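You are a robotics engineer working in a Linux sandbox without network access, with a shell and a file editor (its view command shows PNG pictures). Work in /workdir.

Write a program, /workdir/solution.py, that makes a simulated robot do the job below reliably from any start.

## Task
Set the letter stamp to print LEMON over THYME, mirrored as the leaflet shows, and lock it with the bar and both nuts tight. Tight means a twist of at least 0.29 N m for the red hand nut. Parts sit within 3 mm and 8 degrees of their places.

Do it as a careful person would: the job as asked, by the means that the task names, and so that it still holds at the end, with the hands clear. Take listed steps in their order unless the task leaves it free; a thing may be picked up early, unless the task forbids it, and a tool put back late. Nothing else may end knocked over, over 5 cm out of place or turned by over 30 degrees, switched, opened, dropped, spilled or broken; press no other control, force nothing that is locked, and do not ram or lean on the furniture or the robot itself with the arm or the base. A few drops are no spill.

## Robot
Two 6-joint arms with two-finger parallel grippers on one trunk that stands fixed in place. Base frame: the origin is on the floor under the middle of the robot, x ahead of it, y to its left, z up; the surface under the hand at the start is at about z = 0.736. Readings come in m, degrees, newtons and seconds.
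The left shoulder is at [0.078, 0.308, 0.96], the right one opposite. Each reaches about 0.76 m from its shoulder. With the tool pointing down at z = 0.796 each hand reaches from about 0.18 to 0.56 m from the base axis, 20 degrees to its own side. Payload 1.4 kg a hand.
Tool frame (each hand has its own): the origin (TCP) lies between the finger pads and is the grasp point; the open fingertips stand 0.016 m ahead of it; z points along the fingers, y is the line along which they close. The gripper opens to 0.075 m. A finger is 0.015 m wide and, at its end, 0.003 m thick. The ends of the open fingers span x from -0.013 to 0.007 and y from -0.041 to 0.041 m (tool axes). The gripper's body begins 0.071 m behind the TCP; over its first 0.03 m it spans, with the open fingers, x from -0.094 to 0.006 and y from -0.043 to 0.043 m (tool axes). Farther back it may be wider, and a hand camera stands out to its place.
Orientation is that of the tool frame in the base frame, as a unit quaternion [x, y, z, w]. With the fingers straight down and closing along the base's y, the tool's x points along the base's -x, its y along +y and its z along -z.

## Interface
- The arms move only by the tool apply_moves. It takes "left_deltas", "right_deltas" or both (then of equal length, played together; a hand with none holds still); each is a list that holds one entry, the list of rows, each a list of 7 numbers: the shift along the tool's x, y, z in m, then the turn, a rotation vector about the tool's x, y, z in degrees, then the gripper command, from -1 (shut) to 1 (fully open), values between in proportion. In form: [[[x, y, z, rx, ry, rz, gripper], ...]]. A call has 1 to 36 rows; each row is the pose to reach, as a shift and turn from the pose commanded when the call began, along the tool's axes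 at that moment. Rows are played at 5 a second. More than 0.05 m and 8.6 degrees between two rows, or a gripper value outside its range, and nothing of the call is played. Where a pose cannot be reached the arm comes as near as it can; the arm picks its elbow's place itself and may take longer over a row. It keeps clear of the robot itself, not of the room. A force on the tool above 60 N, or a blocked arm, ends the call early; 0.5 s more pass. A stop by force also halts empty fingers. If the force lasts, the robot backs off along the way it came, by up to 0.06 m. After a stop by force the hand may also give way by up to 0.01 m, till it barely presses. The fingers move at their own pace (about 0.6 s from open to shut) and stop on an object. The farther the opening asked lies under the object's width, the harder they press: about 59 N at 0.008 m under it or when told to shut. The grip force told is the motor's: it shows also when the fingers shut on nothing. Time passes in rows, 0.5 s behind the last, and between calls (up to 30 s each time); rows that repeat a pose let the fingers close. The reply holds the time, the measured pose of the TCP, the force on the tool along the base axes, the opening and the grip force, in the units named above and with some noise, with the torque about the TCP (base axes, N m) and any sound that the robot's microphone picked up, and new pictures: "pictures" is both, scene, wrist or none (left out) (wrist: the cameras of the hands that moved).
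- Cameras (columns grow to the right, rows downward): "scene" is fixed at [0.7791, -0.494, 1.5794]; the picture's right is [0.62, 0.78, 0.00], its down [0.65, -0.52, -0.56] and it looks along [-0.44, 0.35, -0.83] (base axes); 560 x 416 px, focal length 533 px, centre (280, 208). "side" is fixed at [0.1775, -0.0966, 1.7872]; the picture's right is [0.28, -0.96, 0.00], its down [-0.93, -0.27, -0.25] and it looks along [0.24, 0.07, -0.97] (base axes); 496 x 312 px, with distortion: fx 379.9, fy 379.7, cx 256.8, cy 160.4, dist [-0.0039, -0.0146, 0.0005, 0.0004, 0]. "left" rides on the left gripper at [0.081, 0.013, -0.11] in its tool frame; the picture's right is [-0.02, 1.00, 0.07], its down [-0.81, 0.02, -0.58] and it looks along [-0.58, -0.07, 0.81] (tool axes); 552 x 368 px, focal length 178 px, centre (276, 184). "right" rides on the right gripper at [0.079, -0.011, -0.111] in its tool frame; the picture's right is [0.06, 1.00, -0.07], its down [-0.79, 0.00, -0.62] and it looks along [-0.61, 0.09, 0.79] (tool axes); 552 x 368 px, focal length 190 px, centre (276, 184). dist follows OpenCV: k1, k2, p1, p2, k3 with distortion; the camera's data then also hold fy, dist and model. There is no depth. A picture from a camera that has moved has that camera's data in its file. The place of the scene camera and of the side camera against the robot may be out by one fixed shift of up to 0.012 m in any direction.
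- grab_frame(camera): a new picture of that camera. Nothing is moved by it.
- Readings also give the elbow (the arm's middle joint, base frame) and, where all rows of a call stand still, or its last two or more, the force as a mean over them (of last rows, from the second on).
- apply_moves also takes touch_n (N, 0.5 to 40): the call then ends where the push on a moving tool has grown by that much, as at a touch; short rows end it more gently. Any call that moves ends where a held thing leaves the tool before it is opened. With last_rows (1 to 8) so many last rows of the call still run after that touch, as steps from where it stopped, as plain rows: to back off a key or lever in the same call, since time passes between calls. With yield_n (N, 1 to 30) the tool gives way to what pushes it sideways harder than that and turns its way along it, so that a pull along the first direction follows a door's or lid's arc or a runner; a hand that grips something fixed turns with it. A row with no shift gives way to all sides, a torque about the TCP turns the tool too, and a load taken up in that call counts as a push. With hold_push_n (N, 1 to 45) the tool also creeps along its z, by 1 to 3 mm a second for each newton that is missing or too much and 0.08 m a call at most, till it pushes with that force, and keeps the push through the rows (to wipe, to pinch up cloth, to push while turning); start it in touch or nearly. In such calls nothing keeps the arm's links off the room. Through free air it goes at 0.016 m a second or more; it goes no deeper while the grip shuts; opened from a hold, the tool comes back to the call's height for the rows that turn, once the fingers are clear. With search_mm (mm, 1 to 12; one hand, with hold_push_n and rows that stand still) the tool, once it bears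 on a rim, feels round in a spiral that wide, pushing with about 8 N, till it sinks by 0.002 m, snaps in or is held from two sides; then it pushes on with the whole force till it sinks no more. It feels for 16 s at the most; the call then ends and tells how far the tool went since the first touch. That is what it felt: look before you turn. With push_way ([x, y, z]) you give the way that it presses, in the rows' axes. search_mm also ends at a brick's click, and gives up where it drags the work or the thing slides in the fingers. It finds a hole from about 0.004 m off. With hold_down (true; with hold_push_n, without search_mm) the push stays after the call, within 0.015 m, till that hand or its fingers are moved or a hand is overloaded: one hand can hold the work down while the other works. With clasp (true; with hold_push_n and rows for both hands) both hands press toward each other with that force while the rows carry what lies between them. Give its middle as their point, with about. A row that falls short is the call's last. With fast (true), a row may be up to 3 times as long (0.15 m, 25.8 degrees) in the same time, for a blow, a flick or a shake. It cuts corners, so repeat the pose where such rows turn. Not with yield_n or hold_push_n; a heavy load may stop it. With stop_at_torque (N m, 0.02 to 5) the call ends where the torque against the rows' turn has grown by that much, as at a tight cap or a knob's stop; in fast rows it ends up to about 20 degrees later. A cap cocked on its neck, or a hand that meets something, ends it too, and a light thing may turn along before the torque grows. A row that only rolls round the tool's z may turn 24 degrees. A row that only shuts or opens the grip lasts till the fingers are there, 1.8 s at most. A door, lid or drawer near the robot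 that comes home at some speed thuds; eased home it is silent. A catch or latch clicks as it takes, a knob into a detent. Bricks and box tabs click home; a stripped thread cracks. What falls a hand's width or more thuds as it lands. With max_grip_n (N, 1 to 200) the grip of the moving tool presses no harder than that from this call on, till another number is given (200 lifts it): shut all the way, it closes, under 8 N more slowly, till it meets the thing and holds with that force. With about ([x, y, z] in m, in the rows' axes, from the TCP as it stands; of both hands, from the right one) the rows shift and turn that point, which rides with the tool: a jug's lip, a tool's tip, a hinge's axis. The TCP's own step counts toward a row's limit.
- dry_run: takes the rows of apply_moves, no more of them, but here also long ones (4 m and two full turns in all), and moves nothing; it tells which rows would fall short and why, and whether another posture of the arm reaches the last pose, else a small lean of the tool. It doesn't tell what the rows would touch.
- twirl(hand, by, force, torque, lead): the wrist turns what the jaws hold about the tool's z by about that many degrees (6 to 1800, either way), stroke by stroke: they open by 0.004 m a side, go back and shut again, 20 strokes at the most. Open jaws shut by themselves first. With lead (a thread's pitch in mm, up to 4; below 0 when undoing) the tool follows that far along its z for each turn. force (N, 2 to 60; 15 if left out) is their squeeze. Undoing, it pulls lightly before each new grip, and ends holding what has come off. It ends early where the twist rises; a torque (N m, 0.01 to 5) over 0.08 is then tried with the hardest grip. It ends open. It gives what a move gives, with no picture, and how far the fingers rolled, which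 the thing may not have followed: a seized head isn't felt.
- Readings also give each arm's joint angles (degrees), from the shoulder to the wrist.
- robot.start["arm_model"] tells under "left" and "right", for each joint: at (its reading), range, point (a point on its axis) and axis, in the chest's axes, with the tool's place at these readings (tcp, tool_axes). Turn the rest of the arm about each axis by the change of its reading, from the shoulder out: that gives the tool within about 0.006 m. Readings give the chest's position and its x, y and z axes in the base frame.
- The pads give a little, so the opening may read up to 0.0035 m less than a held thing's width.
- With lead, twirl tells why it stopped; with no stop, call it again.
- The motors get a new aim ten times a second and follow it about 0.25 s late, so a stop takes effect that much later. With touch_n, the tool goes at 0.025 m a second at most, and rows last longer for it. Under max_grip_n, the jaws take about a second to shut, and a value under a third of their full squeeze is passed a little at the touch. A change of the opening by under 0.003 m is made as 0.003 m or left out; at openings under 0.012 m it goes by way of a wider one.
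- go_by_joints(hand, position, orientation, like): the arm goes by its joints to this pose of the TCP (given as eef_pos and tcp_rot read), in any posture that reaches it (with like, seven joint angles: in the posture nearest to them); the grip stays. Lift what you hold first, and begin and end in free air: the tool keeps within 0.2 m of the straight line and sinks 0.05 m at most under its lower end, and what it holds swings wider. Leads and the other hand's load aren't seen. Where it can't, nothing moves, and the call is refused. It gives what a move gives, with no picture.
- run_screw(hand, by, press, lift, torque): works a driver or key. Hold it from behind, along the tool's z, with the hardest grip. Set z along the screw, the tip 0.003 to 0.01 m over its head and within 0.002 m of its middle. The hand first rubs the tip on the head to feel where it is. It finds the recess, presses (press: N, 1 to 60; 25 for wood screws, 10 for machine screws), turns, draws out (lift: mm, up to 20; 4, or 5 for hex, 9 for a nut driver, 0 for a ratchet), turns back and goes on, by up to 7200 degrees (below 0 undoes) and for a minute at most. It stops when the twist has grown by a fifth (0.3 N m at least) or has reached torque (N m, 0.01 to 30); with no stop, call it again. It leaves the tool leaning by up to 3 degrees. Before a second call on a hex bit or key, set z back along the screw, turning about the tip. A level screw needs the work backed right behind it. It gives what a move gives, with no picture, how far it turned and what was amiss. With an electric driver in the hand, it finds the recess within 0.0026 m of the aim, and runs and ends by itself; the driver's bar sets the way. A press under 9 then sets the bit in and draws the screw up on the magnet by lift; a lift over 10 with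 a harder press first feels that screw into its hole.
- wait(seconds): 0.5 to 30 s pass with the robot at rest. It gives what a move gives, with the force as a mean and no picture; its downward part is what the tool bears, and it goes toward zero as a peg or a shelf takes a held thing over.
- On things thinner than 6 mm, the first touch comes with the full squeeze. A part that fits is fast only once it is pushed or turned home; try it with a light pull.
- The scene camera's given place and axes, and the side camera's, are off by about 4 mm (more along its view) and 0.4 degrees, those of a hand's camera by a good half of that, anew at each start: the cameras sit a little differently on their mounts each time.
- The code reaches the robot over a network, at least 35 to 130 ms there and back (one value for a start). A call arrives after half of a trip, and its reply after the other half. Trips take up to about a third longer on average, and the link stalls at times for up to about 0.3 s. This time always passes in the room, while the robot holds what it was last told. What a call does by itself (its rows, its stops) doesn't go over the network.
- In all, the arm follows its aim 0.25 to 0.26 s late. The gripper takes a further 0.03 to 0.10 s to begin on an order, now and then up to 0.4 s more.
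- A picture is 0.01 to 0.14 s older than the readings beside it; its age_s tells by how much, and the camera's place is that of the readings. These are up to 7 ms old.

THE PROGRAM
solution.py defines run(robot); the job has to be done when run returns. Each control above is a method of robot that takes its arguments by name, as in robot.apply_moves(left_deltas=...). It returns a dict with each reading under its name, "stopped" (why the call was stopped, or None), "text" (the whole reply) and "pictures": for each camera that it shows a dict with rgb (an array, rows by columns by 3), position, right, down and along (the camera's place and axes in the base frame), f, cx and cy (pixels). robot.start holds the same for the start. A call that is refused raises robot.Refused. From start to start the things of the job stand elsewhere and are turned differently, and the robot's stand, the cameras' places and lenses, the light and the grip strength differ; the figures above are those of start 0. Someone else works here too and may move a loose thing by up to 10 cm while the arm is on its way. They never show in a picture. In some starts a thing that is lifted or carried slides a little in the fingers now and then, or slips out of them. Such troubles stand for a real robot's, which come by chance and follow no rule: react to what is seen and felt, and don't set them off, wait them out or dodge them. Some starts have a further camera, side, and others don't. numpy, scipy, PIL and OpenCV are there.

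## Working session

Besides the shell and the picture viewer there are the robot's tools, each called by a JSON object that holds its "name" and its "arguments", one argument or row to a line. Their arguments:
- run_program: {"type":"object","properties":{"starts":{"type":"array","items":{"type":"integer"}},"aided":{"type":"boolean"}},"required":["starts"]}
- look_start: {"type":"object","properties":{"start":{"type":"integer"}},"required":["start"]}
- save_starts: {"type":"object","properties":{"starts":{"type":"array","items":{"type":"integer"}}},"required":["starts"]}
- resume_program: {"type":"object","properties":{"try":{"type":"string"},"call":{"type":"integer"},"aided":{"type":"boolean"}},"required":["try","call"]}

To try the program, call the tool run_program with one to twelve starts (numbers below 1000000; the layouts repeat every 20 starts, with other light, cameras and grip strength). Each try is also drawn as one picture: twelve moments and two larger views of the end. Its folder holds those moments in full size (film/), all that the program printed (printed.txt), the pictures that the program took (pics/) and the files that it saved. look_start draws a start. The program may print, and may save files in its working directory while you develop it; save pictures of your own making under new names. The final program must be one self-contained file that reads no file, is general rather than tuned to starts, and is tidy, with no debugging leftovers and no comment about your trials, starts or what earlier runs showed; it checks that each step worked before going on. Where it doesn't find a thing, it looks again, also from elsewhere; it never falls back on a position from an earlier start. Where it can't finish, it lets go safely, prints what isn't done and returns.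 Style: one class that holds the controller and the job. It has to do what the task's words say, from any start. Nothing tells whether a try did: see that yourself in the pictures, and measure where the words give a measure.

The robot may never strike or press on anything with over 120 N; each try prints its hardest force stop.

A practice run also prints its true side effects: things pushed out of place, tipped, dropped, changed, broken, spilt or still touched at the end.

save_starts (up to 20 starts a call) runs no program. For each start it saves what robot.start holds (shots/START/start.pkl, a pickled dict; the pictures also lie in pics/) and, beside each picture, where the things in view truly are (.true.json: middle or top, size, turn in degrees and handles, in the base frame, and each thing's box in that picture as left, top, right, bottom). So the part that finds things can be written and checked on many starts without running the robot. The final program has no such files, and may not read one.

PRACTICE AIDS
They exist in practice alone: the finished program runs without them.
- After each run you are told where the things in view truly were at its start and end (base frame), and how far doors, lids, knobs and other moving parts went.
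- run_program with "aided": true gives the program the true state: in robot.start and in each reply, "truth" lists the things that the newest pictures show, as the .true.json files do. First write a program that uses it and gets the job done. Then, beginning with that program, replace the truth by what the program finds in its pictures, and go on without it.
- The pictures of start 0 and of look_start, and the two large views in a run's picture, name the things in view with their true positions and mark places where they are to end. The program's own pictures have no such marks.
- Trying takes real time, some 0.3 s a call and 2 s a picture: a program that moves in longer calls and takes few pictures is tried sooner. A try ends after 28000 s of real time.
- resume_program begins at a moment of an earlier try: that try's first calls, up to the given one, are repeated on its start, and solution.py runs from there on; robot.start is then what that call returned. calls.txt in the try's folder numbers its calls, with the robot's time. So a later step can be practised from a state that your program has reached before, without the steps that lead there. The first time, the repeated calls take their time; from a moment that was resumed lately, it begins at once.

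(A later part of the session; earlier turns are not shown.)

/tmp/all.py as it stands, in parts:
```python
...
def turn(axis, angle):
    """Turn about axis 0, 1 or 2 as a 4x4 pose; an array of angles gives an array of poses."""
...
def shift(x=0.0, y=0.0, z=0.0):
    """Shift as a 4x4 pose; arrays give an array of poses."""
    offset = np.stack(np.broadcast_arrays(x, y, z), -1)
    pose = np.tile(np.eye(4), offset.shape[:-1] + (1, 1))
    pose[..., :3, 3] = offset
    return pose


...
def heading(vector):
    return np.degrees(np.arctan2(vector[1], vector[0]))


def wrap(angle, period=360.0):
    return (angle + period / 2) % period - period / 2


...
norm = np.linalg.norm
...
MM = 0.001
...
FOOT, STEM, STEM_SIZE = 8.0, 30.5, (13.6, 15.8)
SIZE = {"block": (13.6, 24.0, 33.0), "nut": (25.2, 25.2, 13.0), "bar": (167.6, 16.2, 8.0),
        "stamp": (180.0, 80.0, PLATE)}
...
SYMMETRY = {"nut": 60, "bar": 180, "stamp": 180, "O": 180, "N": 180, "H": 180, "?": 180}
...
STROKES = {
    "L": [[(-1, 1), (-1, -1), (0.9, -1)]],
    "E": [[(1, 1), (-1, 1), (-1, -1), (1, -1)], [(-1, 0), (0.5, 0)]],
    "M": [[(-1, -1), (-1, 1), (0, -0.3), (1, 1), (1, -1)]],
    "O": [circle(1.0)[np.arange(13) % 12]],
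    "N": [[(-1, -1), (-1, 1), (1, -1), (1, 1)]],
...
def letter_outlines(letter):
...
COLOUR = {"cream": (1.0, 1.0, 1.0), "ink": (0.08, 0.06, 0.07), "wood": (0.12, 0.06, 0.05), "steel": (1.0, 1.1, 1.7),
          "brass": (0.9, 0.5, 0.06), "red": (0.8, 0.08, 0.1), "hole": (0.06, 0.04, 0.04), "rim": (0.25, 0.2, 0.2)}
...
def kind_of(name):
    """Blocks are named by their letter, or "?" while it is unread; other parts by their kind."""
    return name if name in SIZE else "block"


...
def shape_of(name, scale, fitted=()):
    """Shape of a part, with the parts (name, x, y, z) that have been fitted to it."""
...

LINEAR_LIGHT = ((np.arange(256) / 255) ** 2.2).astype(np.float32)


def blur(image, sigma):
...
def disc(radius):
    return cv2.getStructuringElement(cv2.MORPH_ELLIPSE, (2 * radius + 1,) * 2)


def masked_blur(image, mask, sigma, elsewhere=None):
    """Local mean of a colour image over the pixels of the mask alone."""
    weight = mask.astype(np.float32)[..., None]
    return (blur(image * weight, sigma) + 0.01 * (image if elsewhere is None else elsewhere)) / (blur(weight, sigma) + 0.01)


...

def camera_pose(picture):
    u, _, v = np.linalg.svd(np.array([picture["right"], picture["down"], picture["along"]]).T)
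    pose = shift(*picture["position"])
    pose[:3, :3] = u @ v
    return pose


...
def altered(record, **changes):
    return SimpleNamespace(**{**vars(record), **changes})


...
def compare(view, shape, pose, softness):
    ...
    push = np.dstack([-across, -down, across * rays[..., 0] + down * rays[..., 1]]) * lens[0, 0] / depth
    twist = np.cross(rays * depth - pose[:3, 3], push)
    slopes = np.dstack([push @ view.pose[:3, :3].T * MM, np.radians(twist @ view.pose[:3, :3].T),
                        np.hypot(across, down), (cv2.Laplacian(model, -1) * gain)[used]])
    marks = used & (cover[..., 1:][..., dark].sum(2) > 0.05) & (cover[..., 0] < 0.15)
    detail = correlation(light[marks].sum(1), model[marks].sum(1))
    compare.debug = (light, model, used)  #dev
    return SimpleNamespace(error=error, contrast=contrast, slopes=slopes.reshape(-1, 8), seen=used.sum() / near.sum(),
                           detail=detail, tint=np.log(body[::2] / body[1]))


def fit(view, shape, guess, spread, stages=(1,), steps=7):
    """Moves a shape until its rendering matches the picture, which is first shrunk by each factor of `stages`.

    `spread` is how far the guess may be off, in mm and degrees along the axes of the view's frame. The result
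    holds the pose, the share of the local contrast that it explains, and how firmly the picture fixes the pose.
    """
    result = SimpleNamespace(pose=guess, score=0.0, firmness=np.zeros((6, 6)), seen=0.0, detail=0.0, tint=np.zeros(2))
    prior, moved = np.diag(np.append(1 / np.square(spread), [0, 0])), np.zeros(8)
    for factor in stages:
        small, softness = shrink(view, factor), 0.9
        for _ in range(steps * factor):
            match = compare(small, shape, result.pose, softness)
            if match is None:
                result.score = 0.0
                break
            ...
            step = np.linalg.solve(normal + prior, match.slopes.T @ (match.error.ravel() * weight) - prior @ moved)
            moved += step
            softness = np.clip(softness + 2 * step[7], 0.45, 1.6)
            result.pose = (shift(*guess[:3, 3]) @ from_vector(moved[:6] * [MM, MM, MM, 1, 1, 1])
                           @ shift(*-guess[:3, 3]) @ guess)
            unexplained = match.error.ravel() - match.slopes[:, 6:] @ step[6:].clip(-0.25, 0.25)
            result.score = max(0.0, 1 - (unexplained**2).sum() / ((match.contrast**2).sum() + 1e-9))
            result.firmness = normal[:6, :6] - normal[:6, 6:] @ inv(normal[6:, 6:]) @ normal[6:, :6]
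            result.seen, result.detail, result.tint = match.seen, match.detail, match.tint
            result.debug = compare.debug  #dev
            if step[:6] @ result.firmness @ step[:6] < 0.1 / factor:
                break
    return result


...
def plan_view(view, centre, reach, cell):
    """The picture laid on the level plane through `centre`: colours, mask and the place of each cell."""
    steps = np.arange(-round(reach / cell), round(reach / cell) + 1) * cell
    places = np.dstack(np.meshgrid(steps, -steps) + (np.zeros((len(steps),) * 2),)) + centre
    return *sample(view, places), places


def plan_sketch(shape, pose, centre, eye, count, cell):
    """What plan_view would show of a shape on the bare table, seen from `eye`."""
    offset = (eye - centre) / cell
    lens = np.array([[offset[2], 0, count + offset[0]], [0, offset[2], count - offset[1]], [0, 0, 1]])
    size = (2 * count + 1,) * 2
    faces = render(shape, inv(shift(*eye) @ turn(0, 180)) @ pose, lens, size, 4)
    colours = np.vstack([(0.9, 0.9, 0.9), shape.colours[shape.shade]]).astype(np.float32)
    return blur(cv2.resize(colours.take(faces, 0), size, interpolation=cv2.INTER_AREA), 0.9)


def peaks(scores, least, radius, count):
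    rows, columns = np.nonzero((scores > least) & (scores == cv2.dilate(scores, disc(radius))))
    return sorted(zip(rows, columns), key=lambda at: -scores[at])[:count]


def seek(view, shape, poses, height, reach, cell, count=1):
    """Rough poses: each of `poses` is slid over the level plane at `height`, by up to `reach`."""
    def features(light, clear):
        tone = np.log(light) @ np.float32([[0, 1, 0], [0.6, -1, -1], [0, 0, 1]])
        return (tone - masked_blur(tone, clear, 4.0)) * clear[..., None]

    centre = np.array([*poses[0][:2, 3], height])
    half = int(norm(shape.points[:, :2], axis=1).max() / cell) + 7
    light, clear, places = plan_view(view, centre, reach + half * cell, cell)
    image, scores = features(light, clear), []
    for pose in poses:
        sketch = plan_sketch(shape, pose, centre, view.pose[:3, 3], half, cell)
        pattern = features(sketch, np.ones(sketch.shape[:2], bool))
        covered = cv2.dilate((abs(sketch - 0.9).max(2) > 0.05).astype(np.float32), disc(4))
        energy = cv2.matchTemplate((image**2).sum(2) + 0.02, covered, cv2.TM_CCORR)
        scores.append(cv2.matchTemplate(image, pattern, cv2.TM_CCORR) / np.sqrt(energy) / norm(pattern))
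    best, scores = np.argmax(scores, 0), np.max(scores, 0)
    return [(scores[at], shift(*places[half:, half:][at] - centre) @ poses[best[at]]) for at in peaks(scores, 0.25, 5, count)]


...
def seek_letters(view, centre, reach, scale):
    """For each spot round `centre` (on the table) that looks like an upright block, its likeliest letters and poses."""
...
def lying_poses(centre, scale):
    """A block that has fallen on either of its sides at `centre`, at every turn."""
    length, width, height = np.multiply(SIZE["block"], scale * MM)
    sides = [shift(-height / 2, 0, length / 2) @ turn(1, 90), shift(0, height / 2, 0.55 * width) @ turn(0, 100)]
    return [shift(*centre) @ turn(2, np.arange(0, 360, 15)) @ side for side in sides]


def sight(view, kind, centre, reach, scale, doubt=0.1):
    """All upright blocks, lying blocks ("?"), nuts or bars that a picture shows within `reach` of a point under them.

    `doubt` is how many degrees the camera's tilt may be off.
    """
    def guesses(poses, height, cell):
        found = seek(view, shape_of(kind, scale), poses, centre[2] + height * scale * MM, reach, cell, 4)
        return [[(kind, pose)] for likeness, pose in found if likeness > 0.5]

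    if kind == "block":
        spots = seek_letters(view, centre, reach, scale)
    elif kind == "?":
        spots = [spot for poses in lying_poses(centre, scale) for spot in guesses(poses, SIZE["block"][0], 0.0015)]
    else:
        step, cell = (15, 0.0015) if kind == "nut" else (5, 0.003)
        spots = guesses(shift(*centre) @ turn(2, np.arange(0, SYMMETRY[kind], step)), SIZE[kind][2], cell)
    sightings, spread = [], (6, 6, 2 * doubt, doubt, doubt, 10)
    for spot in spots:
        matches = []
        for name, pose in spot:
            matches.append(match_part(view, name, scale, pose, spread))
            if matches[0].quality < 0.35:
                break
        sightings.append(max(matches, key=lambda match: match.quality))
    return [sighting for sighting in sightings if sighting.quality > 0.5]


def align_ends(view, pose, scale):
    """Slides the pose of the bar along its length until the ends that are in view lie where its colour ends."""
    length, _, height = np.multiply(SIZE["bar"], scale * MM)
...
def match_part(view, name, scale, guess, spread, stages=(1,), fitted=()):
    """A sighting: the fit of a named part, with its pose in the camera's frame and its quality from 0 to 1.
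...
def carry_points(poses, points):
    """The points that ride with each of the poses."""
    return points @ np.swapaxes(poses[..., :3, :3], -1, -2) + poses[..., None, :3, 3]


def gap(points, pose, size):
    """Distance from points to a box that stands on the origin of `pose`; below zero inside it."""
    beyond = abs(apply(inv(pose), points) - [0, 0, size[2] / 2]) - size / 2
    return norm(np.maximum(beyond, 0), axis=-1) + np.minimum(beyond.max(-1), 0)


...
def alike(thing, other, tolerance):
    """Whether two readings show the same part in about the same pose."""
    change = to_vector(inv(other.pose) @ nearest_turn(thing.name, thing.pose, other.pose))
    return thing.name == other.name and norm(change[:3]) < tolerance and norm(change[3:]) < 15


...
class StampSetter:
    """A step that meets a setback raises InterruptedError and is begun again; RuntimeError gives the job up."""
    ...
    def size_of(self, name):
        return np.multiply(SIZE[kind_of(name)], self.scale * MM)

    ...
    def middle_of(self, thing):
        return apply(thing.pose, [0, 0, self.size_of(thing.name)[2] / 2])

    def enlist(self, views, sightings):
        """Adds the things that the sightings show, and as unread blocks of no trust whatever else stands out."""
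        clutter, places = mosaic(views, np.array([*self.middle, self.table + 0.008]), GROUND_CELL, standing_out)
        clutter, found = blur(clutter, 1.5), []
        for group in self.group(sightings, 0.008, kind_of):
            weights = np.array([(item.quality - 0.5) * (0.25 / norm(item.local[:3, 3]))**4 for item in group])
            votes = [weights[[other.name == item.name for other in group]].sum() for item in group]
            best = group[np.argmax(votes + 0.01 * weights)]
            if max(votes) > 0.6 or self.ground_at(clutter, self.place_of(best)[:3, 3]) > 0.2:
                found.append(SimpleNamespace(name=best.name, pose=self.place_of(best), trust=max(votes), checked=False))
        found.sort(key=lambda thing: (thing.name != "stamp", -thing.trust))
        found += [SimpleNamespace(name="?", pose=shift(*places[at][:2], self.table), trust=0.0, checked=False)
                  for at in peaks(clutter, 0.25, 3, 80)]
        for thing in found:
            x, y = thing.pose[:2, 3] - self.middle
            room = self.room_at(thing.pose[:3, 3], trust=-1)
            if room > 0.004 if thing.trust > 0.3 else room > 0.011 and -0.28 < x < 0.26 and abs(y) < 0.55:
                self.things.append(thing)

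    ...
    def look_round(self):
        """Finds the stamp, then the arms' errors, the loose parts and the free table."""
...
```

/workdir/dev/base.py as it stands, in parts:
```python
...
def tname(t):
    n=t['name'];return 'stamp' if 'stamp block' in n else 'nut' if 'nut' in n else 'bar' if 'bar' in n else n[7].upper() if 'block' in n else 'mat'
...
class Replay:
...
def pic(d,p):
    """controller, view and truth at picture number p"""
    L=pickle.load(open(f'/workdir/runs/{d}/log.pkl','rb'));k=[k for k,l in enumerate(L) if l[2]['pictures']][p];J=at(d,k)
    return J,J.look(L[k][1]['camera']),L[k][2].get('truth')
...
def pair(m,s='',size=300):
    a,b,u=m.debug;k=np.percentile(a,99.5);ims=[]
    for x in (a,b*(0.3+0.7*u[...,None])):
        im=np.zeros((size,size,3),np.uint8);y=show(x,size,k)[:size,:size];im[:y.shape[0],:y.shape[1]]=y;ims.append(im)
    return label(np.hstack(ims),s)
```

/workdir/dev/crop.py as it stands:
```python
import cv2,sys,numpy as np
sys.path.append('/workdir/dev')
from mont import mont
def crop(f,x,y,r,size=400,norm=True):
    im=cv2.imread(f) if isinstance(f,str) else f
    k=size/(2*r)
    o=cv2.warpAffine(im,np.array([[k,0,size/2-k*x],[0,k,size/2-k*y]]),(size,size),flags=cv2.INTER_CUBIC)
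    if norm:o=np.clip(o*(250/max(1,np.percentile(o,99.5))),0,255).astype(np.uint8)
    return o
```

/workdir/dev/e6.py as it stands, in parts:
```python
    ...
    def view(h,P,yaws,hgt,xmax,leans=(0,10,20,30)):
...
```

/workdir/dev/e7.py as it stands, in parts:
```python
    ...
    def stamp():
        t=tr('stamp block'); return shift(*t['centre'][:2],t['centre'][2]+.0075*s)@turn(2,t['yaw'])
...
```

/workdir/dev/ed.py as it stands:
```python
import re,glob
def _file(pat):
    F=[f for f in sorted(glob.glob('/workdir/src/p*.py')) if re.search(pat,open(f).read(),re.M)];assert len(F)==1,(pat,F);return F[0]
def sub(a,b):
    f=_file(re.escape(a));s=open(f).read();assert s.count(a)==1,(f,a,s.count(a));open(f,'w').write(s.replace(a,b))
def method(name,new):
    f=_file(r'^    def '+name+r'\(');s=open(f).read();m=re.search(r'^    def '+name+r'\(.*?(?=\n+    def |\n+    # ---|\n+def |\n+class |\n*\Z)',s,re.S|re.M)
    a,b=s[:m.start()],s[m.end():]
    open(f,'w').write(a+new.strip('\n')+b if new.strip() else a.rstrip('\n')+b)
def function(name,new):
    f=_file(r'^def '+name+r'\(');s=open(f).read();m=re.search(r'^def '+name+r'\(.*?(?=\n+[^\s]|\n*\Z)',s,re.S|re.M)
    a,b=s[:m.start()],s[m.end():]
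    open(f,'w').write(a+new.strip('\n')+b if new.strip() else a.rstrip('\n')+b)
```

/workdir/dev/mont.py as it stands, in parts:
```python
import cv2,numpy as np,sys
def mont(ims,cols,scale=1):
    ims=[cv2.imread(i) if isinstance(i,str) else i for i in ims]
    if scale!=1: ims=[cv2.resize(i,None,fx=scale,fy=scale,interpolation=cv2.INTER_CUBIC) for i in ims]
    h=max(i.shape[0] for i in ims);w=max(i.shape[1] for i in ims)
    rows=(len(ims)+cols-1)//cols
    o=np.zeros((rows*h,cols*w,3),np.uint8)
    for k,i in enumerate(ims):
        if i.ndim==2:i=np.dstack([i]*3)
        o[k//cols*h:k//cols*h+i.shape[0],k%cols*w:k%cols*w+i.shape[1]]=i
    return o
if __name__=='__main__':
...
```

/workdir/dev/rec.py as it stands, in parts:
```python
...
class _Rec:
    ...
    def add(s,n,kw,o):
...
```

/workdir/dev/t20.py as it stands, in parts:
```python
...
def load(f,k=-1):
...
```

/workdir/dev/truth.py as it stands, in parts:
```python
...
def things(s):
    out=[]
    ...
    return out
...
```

View /workdir/dev/a.png

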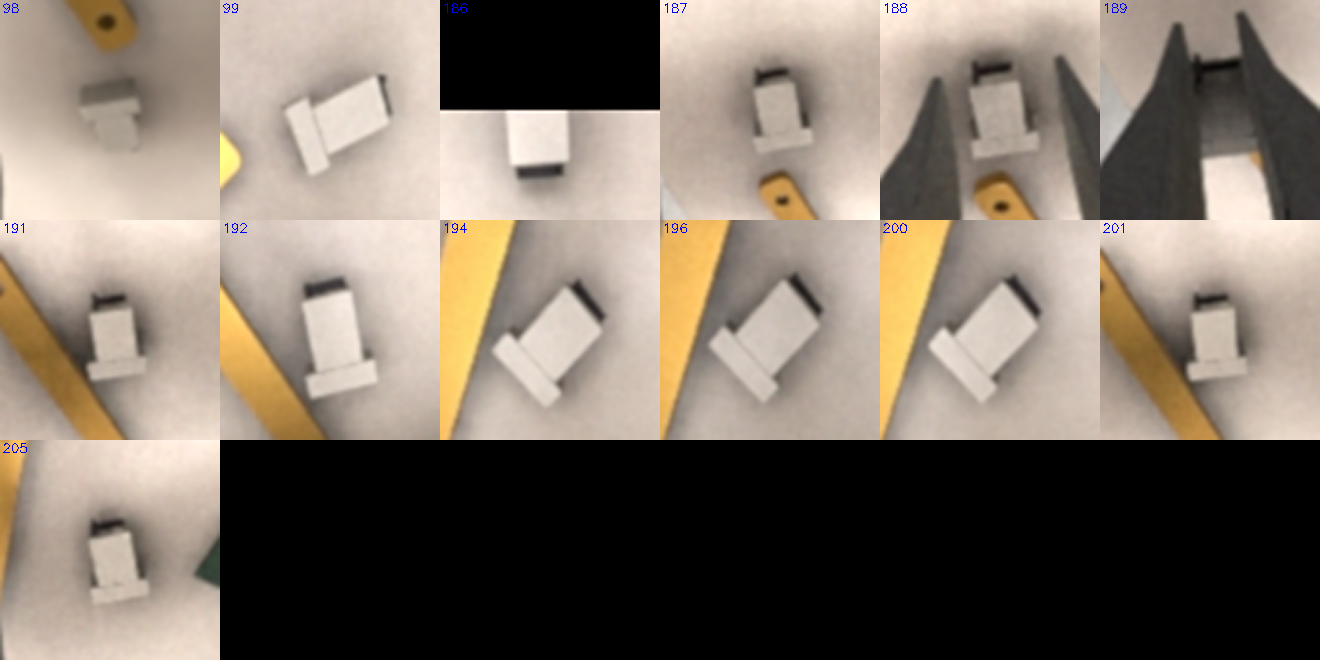

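```bash
cd /workdir && cp -r src /tmp/src_032 && cat > dev/t44.py <<'EOF'
# benchmark of upright letters on the close looks
exec(open('/workdir/dev/base.py').read())
import re
variant=sys.argv[1]
_l=layers_of
def layers_of(name):
    L=_l(name)
    if kind_of(name)=='block' and variant!='0':
        L[0]=(*L[0][:3],'foot');COLOUR['foot']=(1,1,1)
        if variant=='2':
            hull=cv2.convexHull(np.float32(np.concatenate(letter_outlines(name))))[:,0];COLOUR['shade']=(.6,.6,.6)
            L.insert(2,([hull],STEM,STEM,'shade'))
    return L
out=[]
for s in range(8):
    d=f'032_start{s}';ps=sorted({int(m[1]) for l in open(f'/workdir/runs/{d}/notes.txt') for m in [re.match(r'\[\d+ p(\d+) \d+s\] +near [A-Z] ',l)] if m})[:16]
    for p in ps:
        J,v,T=pic(d,p);c=np.array([*v.pose[:2,3],J.table])
        for spot in seek_letters(v,c,0.09,J.scale):
            M=[]
            for name,pose in spot:
                M.append(match_part(v,name,J.scale,pose,(6,6,.2,.1,.1,10)))
                if M[0].quality<.2: break
            m=max(M,key=lambda m:m.quality);cc=J.middle_of(m)
            t=min(T,key=lambda t:norm(cc[:2]-t['centre'][:2])+(tname(t)=='mat'),default=None)
            near=t is not None and norm(cc[:2]-t['centre'][:2])<.03 and len(tname(t))==1
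            ok=near and tname(t)==m.name and abs(wrap(heading(m.pose[:,0])-t['yaw'],SYMMETRY.get(m.name,360)))<12
            if gap(cc,J.stamp.pose,J.size_of('stamp'))>0 and m.quality>.2: out.append((s,p,m.name,near,ok,m.quality,m.score,m.detail))
ok=np.array([o[5] for o in out if o[4]]);print(variant,'ok',len(ok),np.percentile(ok,[0,2,5,10,25,50]).round(2),'false',[(o[0],o[1],o[2],'near'*o[3],round(o[5],2)) for o in sorted(out,key=lambda o:-o[5]) if not o[4]][:9])
EOF
sed -i "s/'near'\*o\[3\],round(o\[5\],2)/'near'*int(o[3]),round(float(o[5]),2)/" dev/t44.py; (python dev/t44.py 0 & python dev/t44.py 2; wait)
```

```text
0 ok 138 [0.3  0.41 0.49 0.56 0.62 0.7 ] false [(5, 70, 'A', '', 0.84), (7, 54, 'M', 'near', 0.76), (0, 35, 'M', 'near', 0.73), (2, 61, 'R', '', 0.7), (1, 68, 'A', '', 0.69), (6, 124, 'L', '', 0.67), (2, 74, 'A', '', 0.65), (4, 73, 'L', '', 0.62), (7, 106, 'L', '', 0.6)]
2 ok 121 [0.6  0.67 0.68 0.72 0.76 0.8 ] false [(5, 70, 'A', '', 0.86), (5, 35, 'E', '', 0.8), (7, 104, 'R', '', 0.79), (0, 92, 'L', '', 0.77), (0, 92, 'E', '', 0.76), (0, 92, 'L', '', 0.76), (1, 68, 'A', '', 0.75), (7, 104, 'E', '', 0.74), (0, 35, 'M', 'near', 0.74)]
```

```bash
cd /workdir && python - <<'EOF'
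s=open('dev/t44.py').read()
s=s.replace("m.quality,m.score,m.detail))","m.quality,m.score,m.detail,pair(m,f'{s}:{p} {m.name} {m.score:.2f} {m.detail:.2f}',110),cc))")
s+="\npickle.dump(out,open(f'/tmp/b{variant}.pkl','wb'))\n"
open('dev/t44.py','w').write(s)
EOF
(python dev/t44.py 0 >/dev/null & python dev/t44.py 2 >/dev/null; wait); cat > dev/t45.py <<'EOF'
exec(open('/workdir/dev/base.py').read())
A,B=[pickle.load(open(f'/tmp/b{v}.pkl','rb')) for v in sys.argv[1:3]]
F=[o[8] for o in sorted(B,key=lambda o:-o[5]) if not o[4] and o[2] not in 'AR'][:18]
lost=[o[8] for o in A if o[4] and not any(b[4] and b[:3]==o[:3] for b in B)][:12]
cv2.imwrite('/workdir/dev/a.png',mont(F+lost,6))
EOF
python dev/t45.py 0 2
```

```text
(no output)
```

View /workdir/dev/a.png

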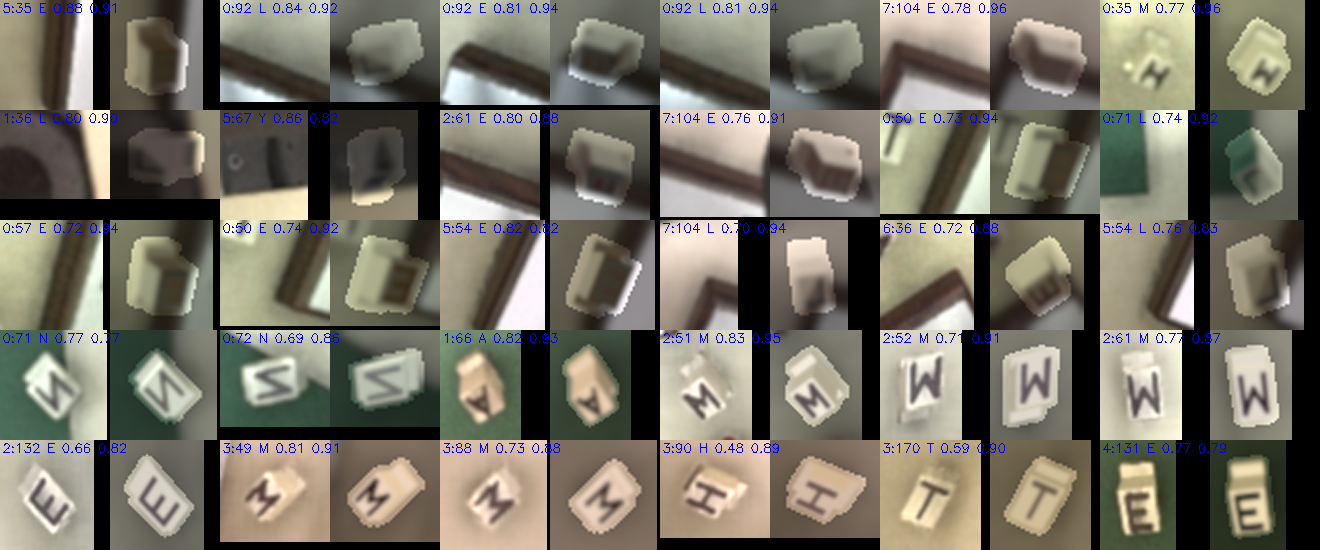

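```bash
cd /workdir && cat > /tmp/e.py <<'EOF'
exec(open('/workdir/dev/ed.py').read())
sub('''def camera_pose(picture):''','''def edge_field(image, faint=0.0):
    """The edges' directions at each pixel as vectors of the doubled angle; with `faint`, stronger edges all count alike."""
    across, down = (cv2.Scharr(image, -1, *way, scale=1 / 32).reshape(*image.shape[:2], -1) for way in ((1, 0), (0, 1)))
    field = np.dstack([(across**2 - down**2).mean(2), (2 * across * down).mean(2)])
    return field / ((across**2 + down**2).mean(2, keepdims=True) + faint**2) if faint else field


def edge_support(light, cover, mask):
    """Share of the edges of a drawn region along which the picture has edges too."""
    drawn = edge_field(cover)[mask]
    return float((drawn * edge_field(np.log(light + 0.004), FAINT_EDGE)[mask]).sum() / (norm(drawn, axis=1).sum() + 1e-6))


def camera_pose(picture):''')
sub('''LINEAR_LIGHT = ((np.arange(256) / 255) ** 2.2).astype(np.float32)
''','''LINEAR_LIGHT = ((np.arange(256) / 255) ** 2.2).astype(np.float32)
FAINT_EDGE = 0.02
''')
sub('''                           detail=detail, tint=np.log(body[::2] / body[1]))''','''                           detail=detail, tint=np.log(body[::2] / body[1]), outline=edge_support(light, cover[..., 0], clear),
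                           strokes=edge_support(light, cover[..., 1:][..., dark].sum(2), clear))''')
sub('''detail=0.0, tint=np.zeros(2))''','''detail=0.0, outline=0.0, strokes=0.0, tint=np.zeros(2))''')
sub('''            result.seen, result.detail, result.tint = match.seen, match.detail, match.tint
''','''            result.seen, result.detail, result.tint = match.seen, match.detail, match.tint
            result.outline, result.strokes = match.outline, match.strokes
''')
s=open('dev/t44.py').read()
s=s.replace("{m.detail:.2f}',110),cc))","{m.detail:.2f} {m.strokes:.2f}',110),cc,m.outline,m.strokes))").replace("for s in range(8):","for s in range(int(sys.argv[2]),8,2):").replace("b{variant}.pkl","b{variant}_{sys.argv[2]}.pkl").replace("[:16]","[:24]")
open('dev/t44.py','w').write(s)
EOF
python /tmp/e.py; (python dev/t44.py 0 0 >/dev/null & python dev/t44.py 0 1 >/dev/null; wait); cat > dev/t45.py <<'EOF'
exec(open('/workdir/dev/base.py').read())
B=sum([pickle.load(open(f'/tmp/b0_{k}.pkl','rb')) for k in (0,1)],[]);B=[o for o in B if o[4] or o[2] not in 'AR']
ok=np.array([o[4] for o in B],bool);X=np.array([[o[6],o[7],o[10],o[11]] for o in B]);s,d,o,k=X.T
for n,v in dict(score=s,detail=d,outline=o,strokes=k,sd=s*d,dk=d*k,sk=s*k,sdk=s**.5*d*k,ok=o*k,dko=d*k*o.clip(0)**.5).items():
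    print(n,np.percentile(v[ok],[0,2,5,25,50]).round(2),np.sort(v[~ok])[::-1][[0,1,2,3,4,6,9,15]].round(2))
print(ok.sum(),(~ok).sum());v=d*k
cv2.imwrite('/workdir/dev/a.png',mont([B[i][8] for i in np.argsort(-v) if not ok[i]][:12]+[B[i][8] for i in np.argsort(v) if ok[i]][:6],6))
EOF
python dev/t45.py
```

```text
score [0.35 0.5  0.56 0.7  0.77] [0.93 0.82 0.81 0.8  0.8  0.79 0.78 0.75]
detail [0.72 0.75 0.77 0.86 0.9 ] [0.97 0.94 0.93 0.92 0.91 0.89 0.87 0.85]
outline [0.08 0.32 0.35 0.5  0.58] [0.67 0.59 0.42 0.41 0.39 0.35 0.3  0.23]
strokes [0.36 0.67 0.73 0.85 0.88] [0.82 0.81 0.77 0.77 0.76 0.73 0.68 0.64]
sd [0.3  0.42 0.45 0.6  0.68] [0.76 0.73 0.67 0.62 0.6  0.59 0.58 0.52]
dk [0.31 0.52 0.59 0.73 0.8 ] [0.75 0.69 0.68 0.67 0.67 0.66 0.56 0.47]
sk [0.13 0.37 0.45 0.6  0.68] [0.67 0.58 0.53 0.49 0.48 0.39 0.34 0.3 ]
sdk [0.18 0.38 0.47 0.6  0.69] [0.68 0.61 0.56 0.55 0.53 0.46 0.4  0.31]
ok [0.03 0.27 0.3  0.43 0.51] [0.54 0.39 0.33 0.28 0.23 0.19 0.1  0.07]
dko [0.09 0.41 0.44 0.54 0.59] [0.61 0.43 0.43 0.42 0.23 0.22 0.16 0.13]
155 254
```

View /workdir/dev/a.png

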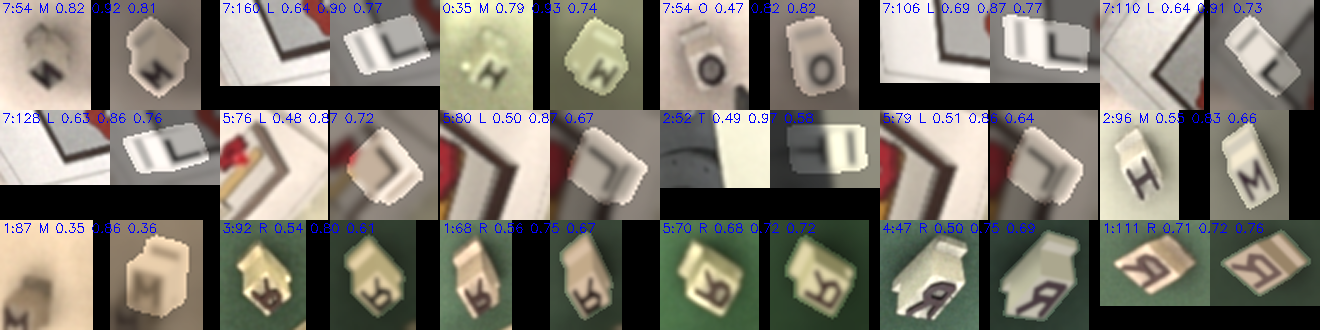

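```bash
cd /workdir && cat > /tmp/e.py <<'EOF'
exec(open('/workdir/dev/ed.py').read())
function('seek','''
def seek(view, shape, poses, height, reach, cell, count=1, by_edges=False):
    """Rough poses: each of `poses` is slid over the level plane at `height`, by up to `reach`."""
    def tones(light, clear):
        tone = np.log(light) @ np.float32([[0, 1, 0], [0.6, -1, -1], [0, 0, 1]])
        return (tone - masked_blur(tone, clear, 4.0)) * clear[..., None]

    centre = np.array([*poses[0][:2, 3], height])
    half = int(norm(carry_points(poses, shape.points)[..., :2] - centre[:2], axis=2).max() / cell) + 7
    light, clear, places = plan_view(view, centre, reach + half * cell, cell)
    image, scores = edge_field(np.log(light), FAINT_EDGE) * clear[..., None] if by_edges else tones(light, clear), []
    for pose in poses:
        sketch = plan_sketch(shape, pose, centre, view.pose[:3, 3], half, cell, 4.0 if by_edges else 0.9)
        if by_edges:
            pattern = edge_field(np.log(sketch))
            scores.append(cv2.matchTemplate(image, pattern, cv2.TM_CCORR) / (norm(pattern, axis=2).sum() + 1e-6))
        else:
            pattern = tones(sketch, np.ones(sketch.shape[:2], bool))
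            covered = cv2.dilate((abs(sketch - 0.9).max(2) > 0.05).astype(np.float32), disc(4))
            energy = cv2.matchTemplate((image**2).sum(2) + 0.02, covered, cv2.TM_CCORR)
            scores.append(cv2.matchTemplate(image, pattern, cv2.TM_CCORR) / np.sqrt(energy) / (norm(pattern) + 1e-6))
    best, scores = np.argmax(scores, 0), np.max(scores, 0)
    return [(scores[at], shift(*places[half:, half:][at] - centre) @ poses[best[at]]) for at in peaks(scores, 0.25, 5, count)]
''')
sub('''def plan_sketch(shape, pose, centre, eye, count, cell):
    """What plan_view would show of a shape on the bare table, seen from `eye`."""''','''def plan_sketch(shape, pose, centre, eye, count, cell, ground=0.9):
    """What plan_view would show of a shape on a plain ground, seen from `eye`."""''')
sub('''np.vstack([(0.9, 0.9, 0.9), shape''','''np.vstack([(ground,) * 3, shape''')
sub('''    centre = np.array([*poses[0][:2, 3], height])''','''    centre = np.array([*poses[:, :2, 3].mean(0), height])''')
EOF
python /tmp/e.py; cat > dev/t46.py <<'EOF'
exec(open('/workdir/dev/base.py').read())
out=[]
for d,ps in (('032_start5',(61,63,64)),('032_start7',(98,99,182,187,188,191,192,194,196,200,201,205)),('032_start6',(162,)),('032_start1',(84,))):
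  for p in ps:
    J,v,T=pic(d,p)
    ray=v.pose[:3,:3]@[0,-.45,1];c=v.pose[:3,3]+ray*(J.table-v.pose[2,3])/ray[2]
    for side,poses in enumerate(lying_poses(c,J.scale)):
      for like,g in seek(v,shape_of('?',J.scale),poses,J.table+.0136,.12,.0012,4,True):
        m=match_part(v,'?',J.scale,g,(6,6,.2,.1,.1,10))
        if not hasattr(m,'debug'): continue
        cc=J.middle_of(m);t=min(T,key=lambda t:norm(cc[:2]-t['centre'][:2])+(tname(t)=='mat'));near=norm(cc[:2]-t['centre'][:2])<.025;ok=near and t['tilt']>45
        out.append((ok,side,like,m.outline,pair(m,f'{p}{tname(t)[0] if near else ""} s{side} {like:.2f} {m.score:.2f} o{m.outline:.2f} k{m.strokes:.2f}',130),p))
print([(o[5],o[1],round(float(o[2]),2),round(o[3],2)) for o in out if o[0]])
out.sort(key=lambda o:-o[3])
cv2.imwrite('/workdir/dev/a.png',mont([o[4] for o in out if o[0] and not o[1]][:10]+[o[4] for o in out if not o[0]][:15],5))
EOF
time python dev/t46.py
```

```text
[(98, 0, 0.54, 0.4), (99, 0, 0.73, 0.63), (187, 0, 0.62, 0.63), (187, 1, 0.56, 0.49), (188, 0, 0.61, 0.59), (188, 0, 0.48, 0.26), (188, 1, 0.48, 0.52), (191, 0, 0.6, 0.57), (191, 0, 0.46, 0.46), (192, 0, 0.65, 0.76), (194, 0, 0.69, 0.77), (196, 0, 0.65, 0.78), (200, 0, 0.67, 0.79), (201, 0, 0.54, 0.62), (201, 0, 0.46, 0.47), (205, 0, 0.62, 0.59)]
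real	0m9.234s
user	0m9.039s
sys	0m0.192s
```

View /workdir/dev/a.png

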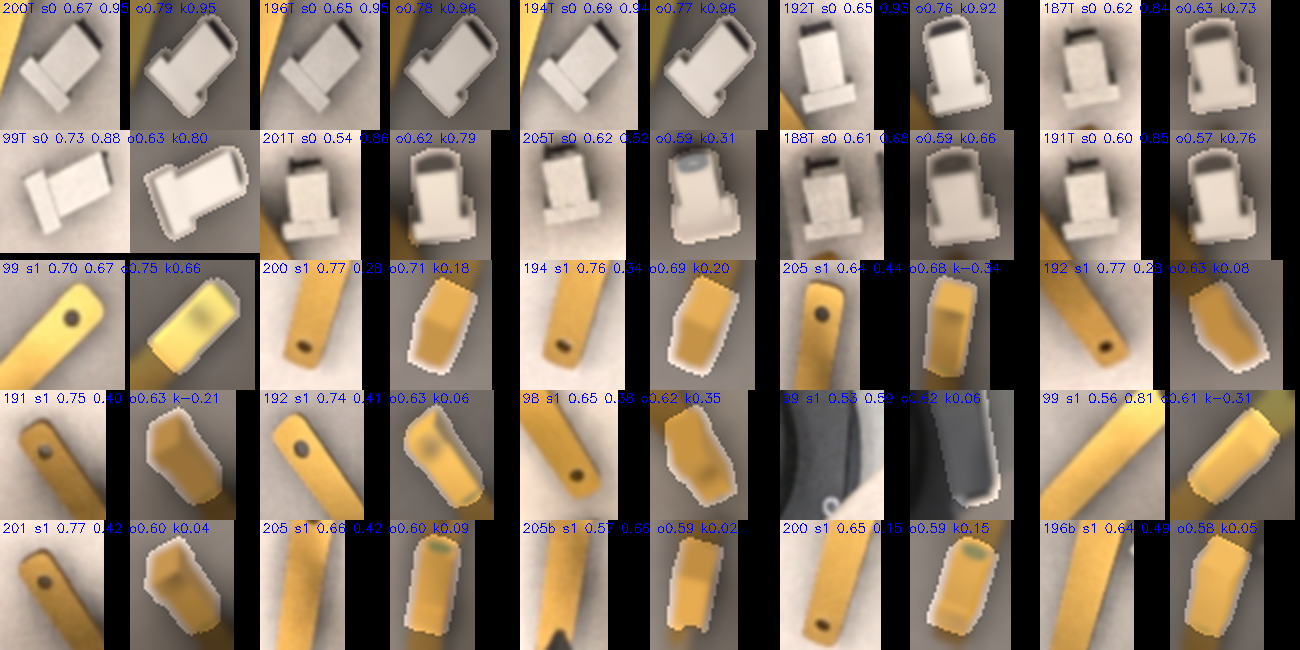

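```bash
cd /workdir && cat > /tmp/e.py <<'EOF'
exec(open('/workdir/dev/ed.py').read())
function('sight','''
def sight(view, kind, centre, reach, scale, doubt=0.1):
    """All upright blocks, lying blocks ("?"), nuts or bars that a picture shows within `reach` of a point under them.

    `doubt` is how many degrees the camera's tilt may be off.
    """
    def guesses(poses, height, cell, count):
        found = seek(view, shape_of(kind, scale), poses, centre[2] + height * scale * MM, reach, cell, count, kind == "?")
        return [[(kind, pose)] for likeness, pose in found if likeness > 0.45]

    def judged(name, pose):
        match = match_part(view, name, scale, pose, (6, 6, 2 * doubt, doubt, doubt, 10))
        edges = match.outline if name in SIZE else match.strokes * max(match.outline, 0)**0.5
        return altered(match, quality=match.quality * np.clip(edges / (0.45 if name in STROKES else 0.6), 0, 1)**2)

    if kind == "block":
        spots = seek_letters(view, centre, reach, scale)
    elif kind == "?":
        spots = [spot for poses in lying_poses(centre, scale) for spot in guesses(poses, SIZE["block"][0], 0.0012, 8)]
    else:
        step, cell = (15, 0.0015) if kind == "nut" else (5, 0.003)
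        spots = guesses(shift(*centre) @ turn(2, np.arange(0, SYMMETRY[kind], step)), SIZE[kind][2], cell, 4)
    sightings = []
    for likeliest, *others in spots:
        matches = [judged(*likeliest)]
        matches += [judged(*other) for other in others if matches[0].score > 0.3]
        sightings.append(max(matches, key=lambda match: match.quality))
    return [sighting for sighting in sightings if sighting.quality > (0.35 if kind == "block" else 0.5)]
''')
sub("(item.quality - 0.5) * (0.25 / norm","0.55 * item.quality**3 * (0.25 / norm")
EOF
python /tmp/e.py; cat > dev/t47.py <<'EOF'
# offline look_round on recorded runs
exec(open('/workdir/dev/base.py').read())
QUIET=True
for d in sys.argv[1:]:
    R=Replay(d);J=StampSetter(R);t0=time.process_time();J.look_round()
    T={}
    for l in R.log[:R.k]:
        for t in l[2].get('truth') or []:
            if tname(t)!='mat': T[t['name'],tuple(t['centre'])]=t
    T=list(T.values());s=[t for t in T if tname(t)=='stamp'][0];off=J.middle_of(J.stamp)-s['centre'];o=[];seen=set()
    for th in J.things[1:]:
        c=J.middle_of(th)-off;t=min(T,key=lambda t:norm(c[:2]-t['centre'][:2]));near=norm(c[:2]-t['centre'][:2])<.02
        good=near and (tname(t)==th.name and abs(wrap(heading(th.pose[:,0])-t['yaw'],SYMMETRY.get(th.name,360)))<15)
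        if near: seen.add(id(t))
        if near or th.trust:
            if not good or th.trust<.6: o.append(f"{th.name}:{th.trust:.2f}"+('' if good else f'({tname(t)})' if near else '(F)'))
    print(d,len(J.things),*o,'MISSED',[tname(t) for t in T if id(t) not in seen and t is not s],round(time.process_time()-t0))
EOF
(python dev/t47.py 032_start{0,1,2,3} & python dev/t47.py 032_start{4,5,6,7}; wait)
```

```text
032_start4 42 R:0.40 L:0.32 Y:0.28 E:0.21 N:0.10 E:0.02 MISSED [] 44
032_start5 42 N:0.50 H:0.43 R:0.42 O:0.41 E:0.36 E:0.36 bar:0.25(F) nut:0.05(F) MISSED [] 45
032_start6 44 E:0.44 O:0.35 E:0.34 N:0.28 R:0.26 MISSED [] 52
032_start7 38 T:0.57 E:0.55 M:0.52 O:0.44 nut:0.30 R:0.08 bar:0.08(F) MISSED [] 45
032_start0 49 O:0.46 N:0.46 nut:0.29 R:0.24 MISSED [] 45
032_start1 33 E:0.40 O:0.26 R:0.10 MISSED [] 48
032_start2 47 H:0.50 R:0.49 L:0.46 nut:0.46 E:0.38 L:0.02(F) MISSED [] 50
032_start3 41 nut:0.53 Y:0.51 M:0.47 R:0.29 bar:0.06(F) bar:0.04(F) T:0.03 MISSED [] 43
```

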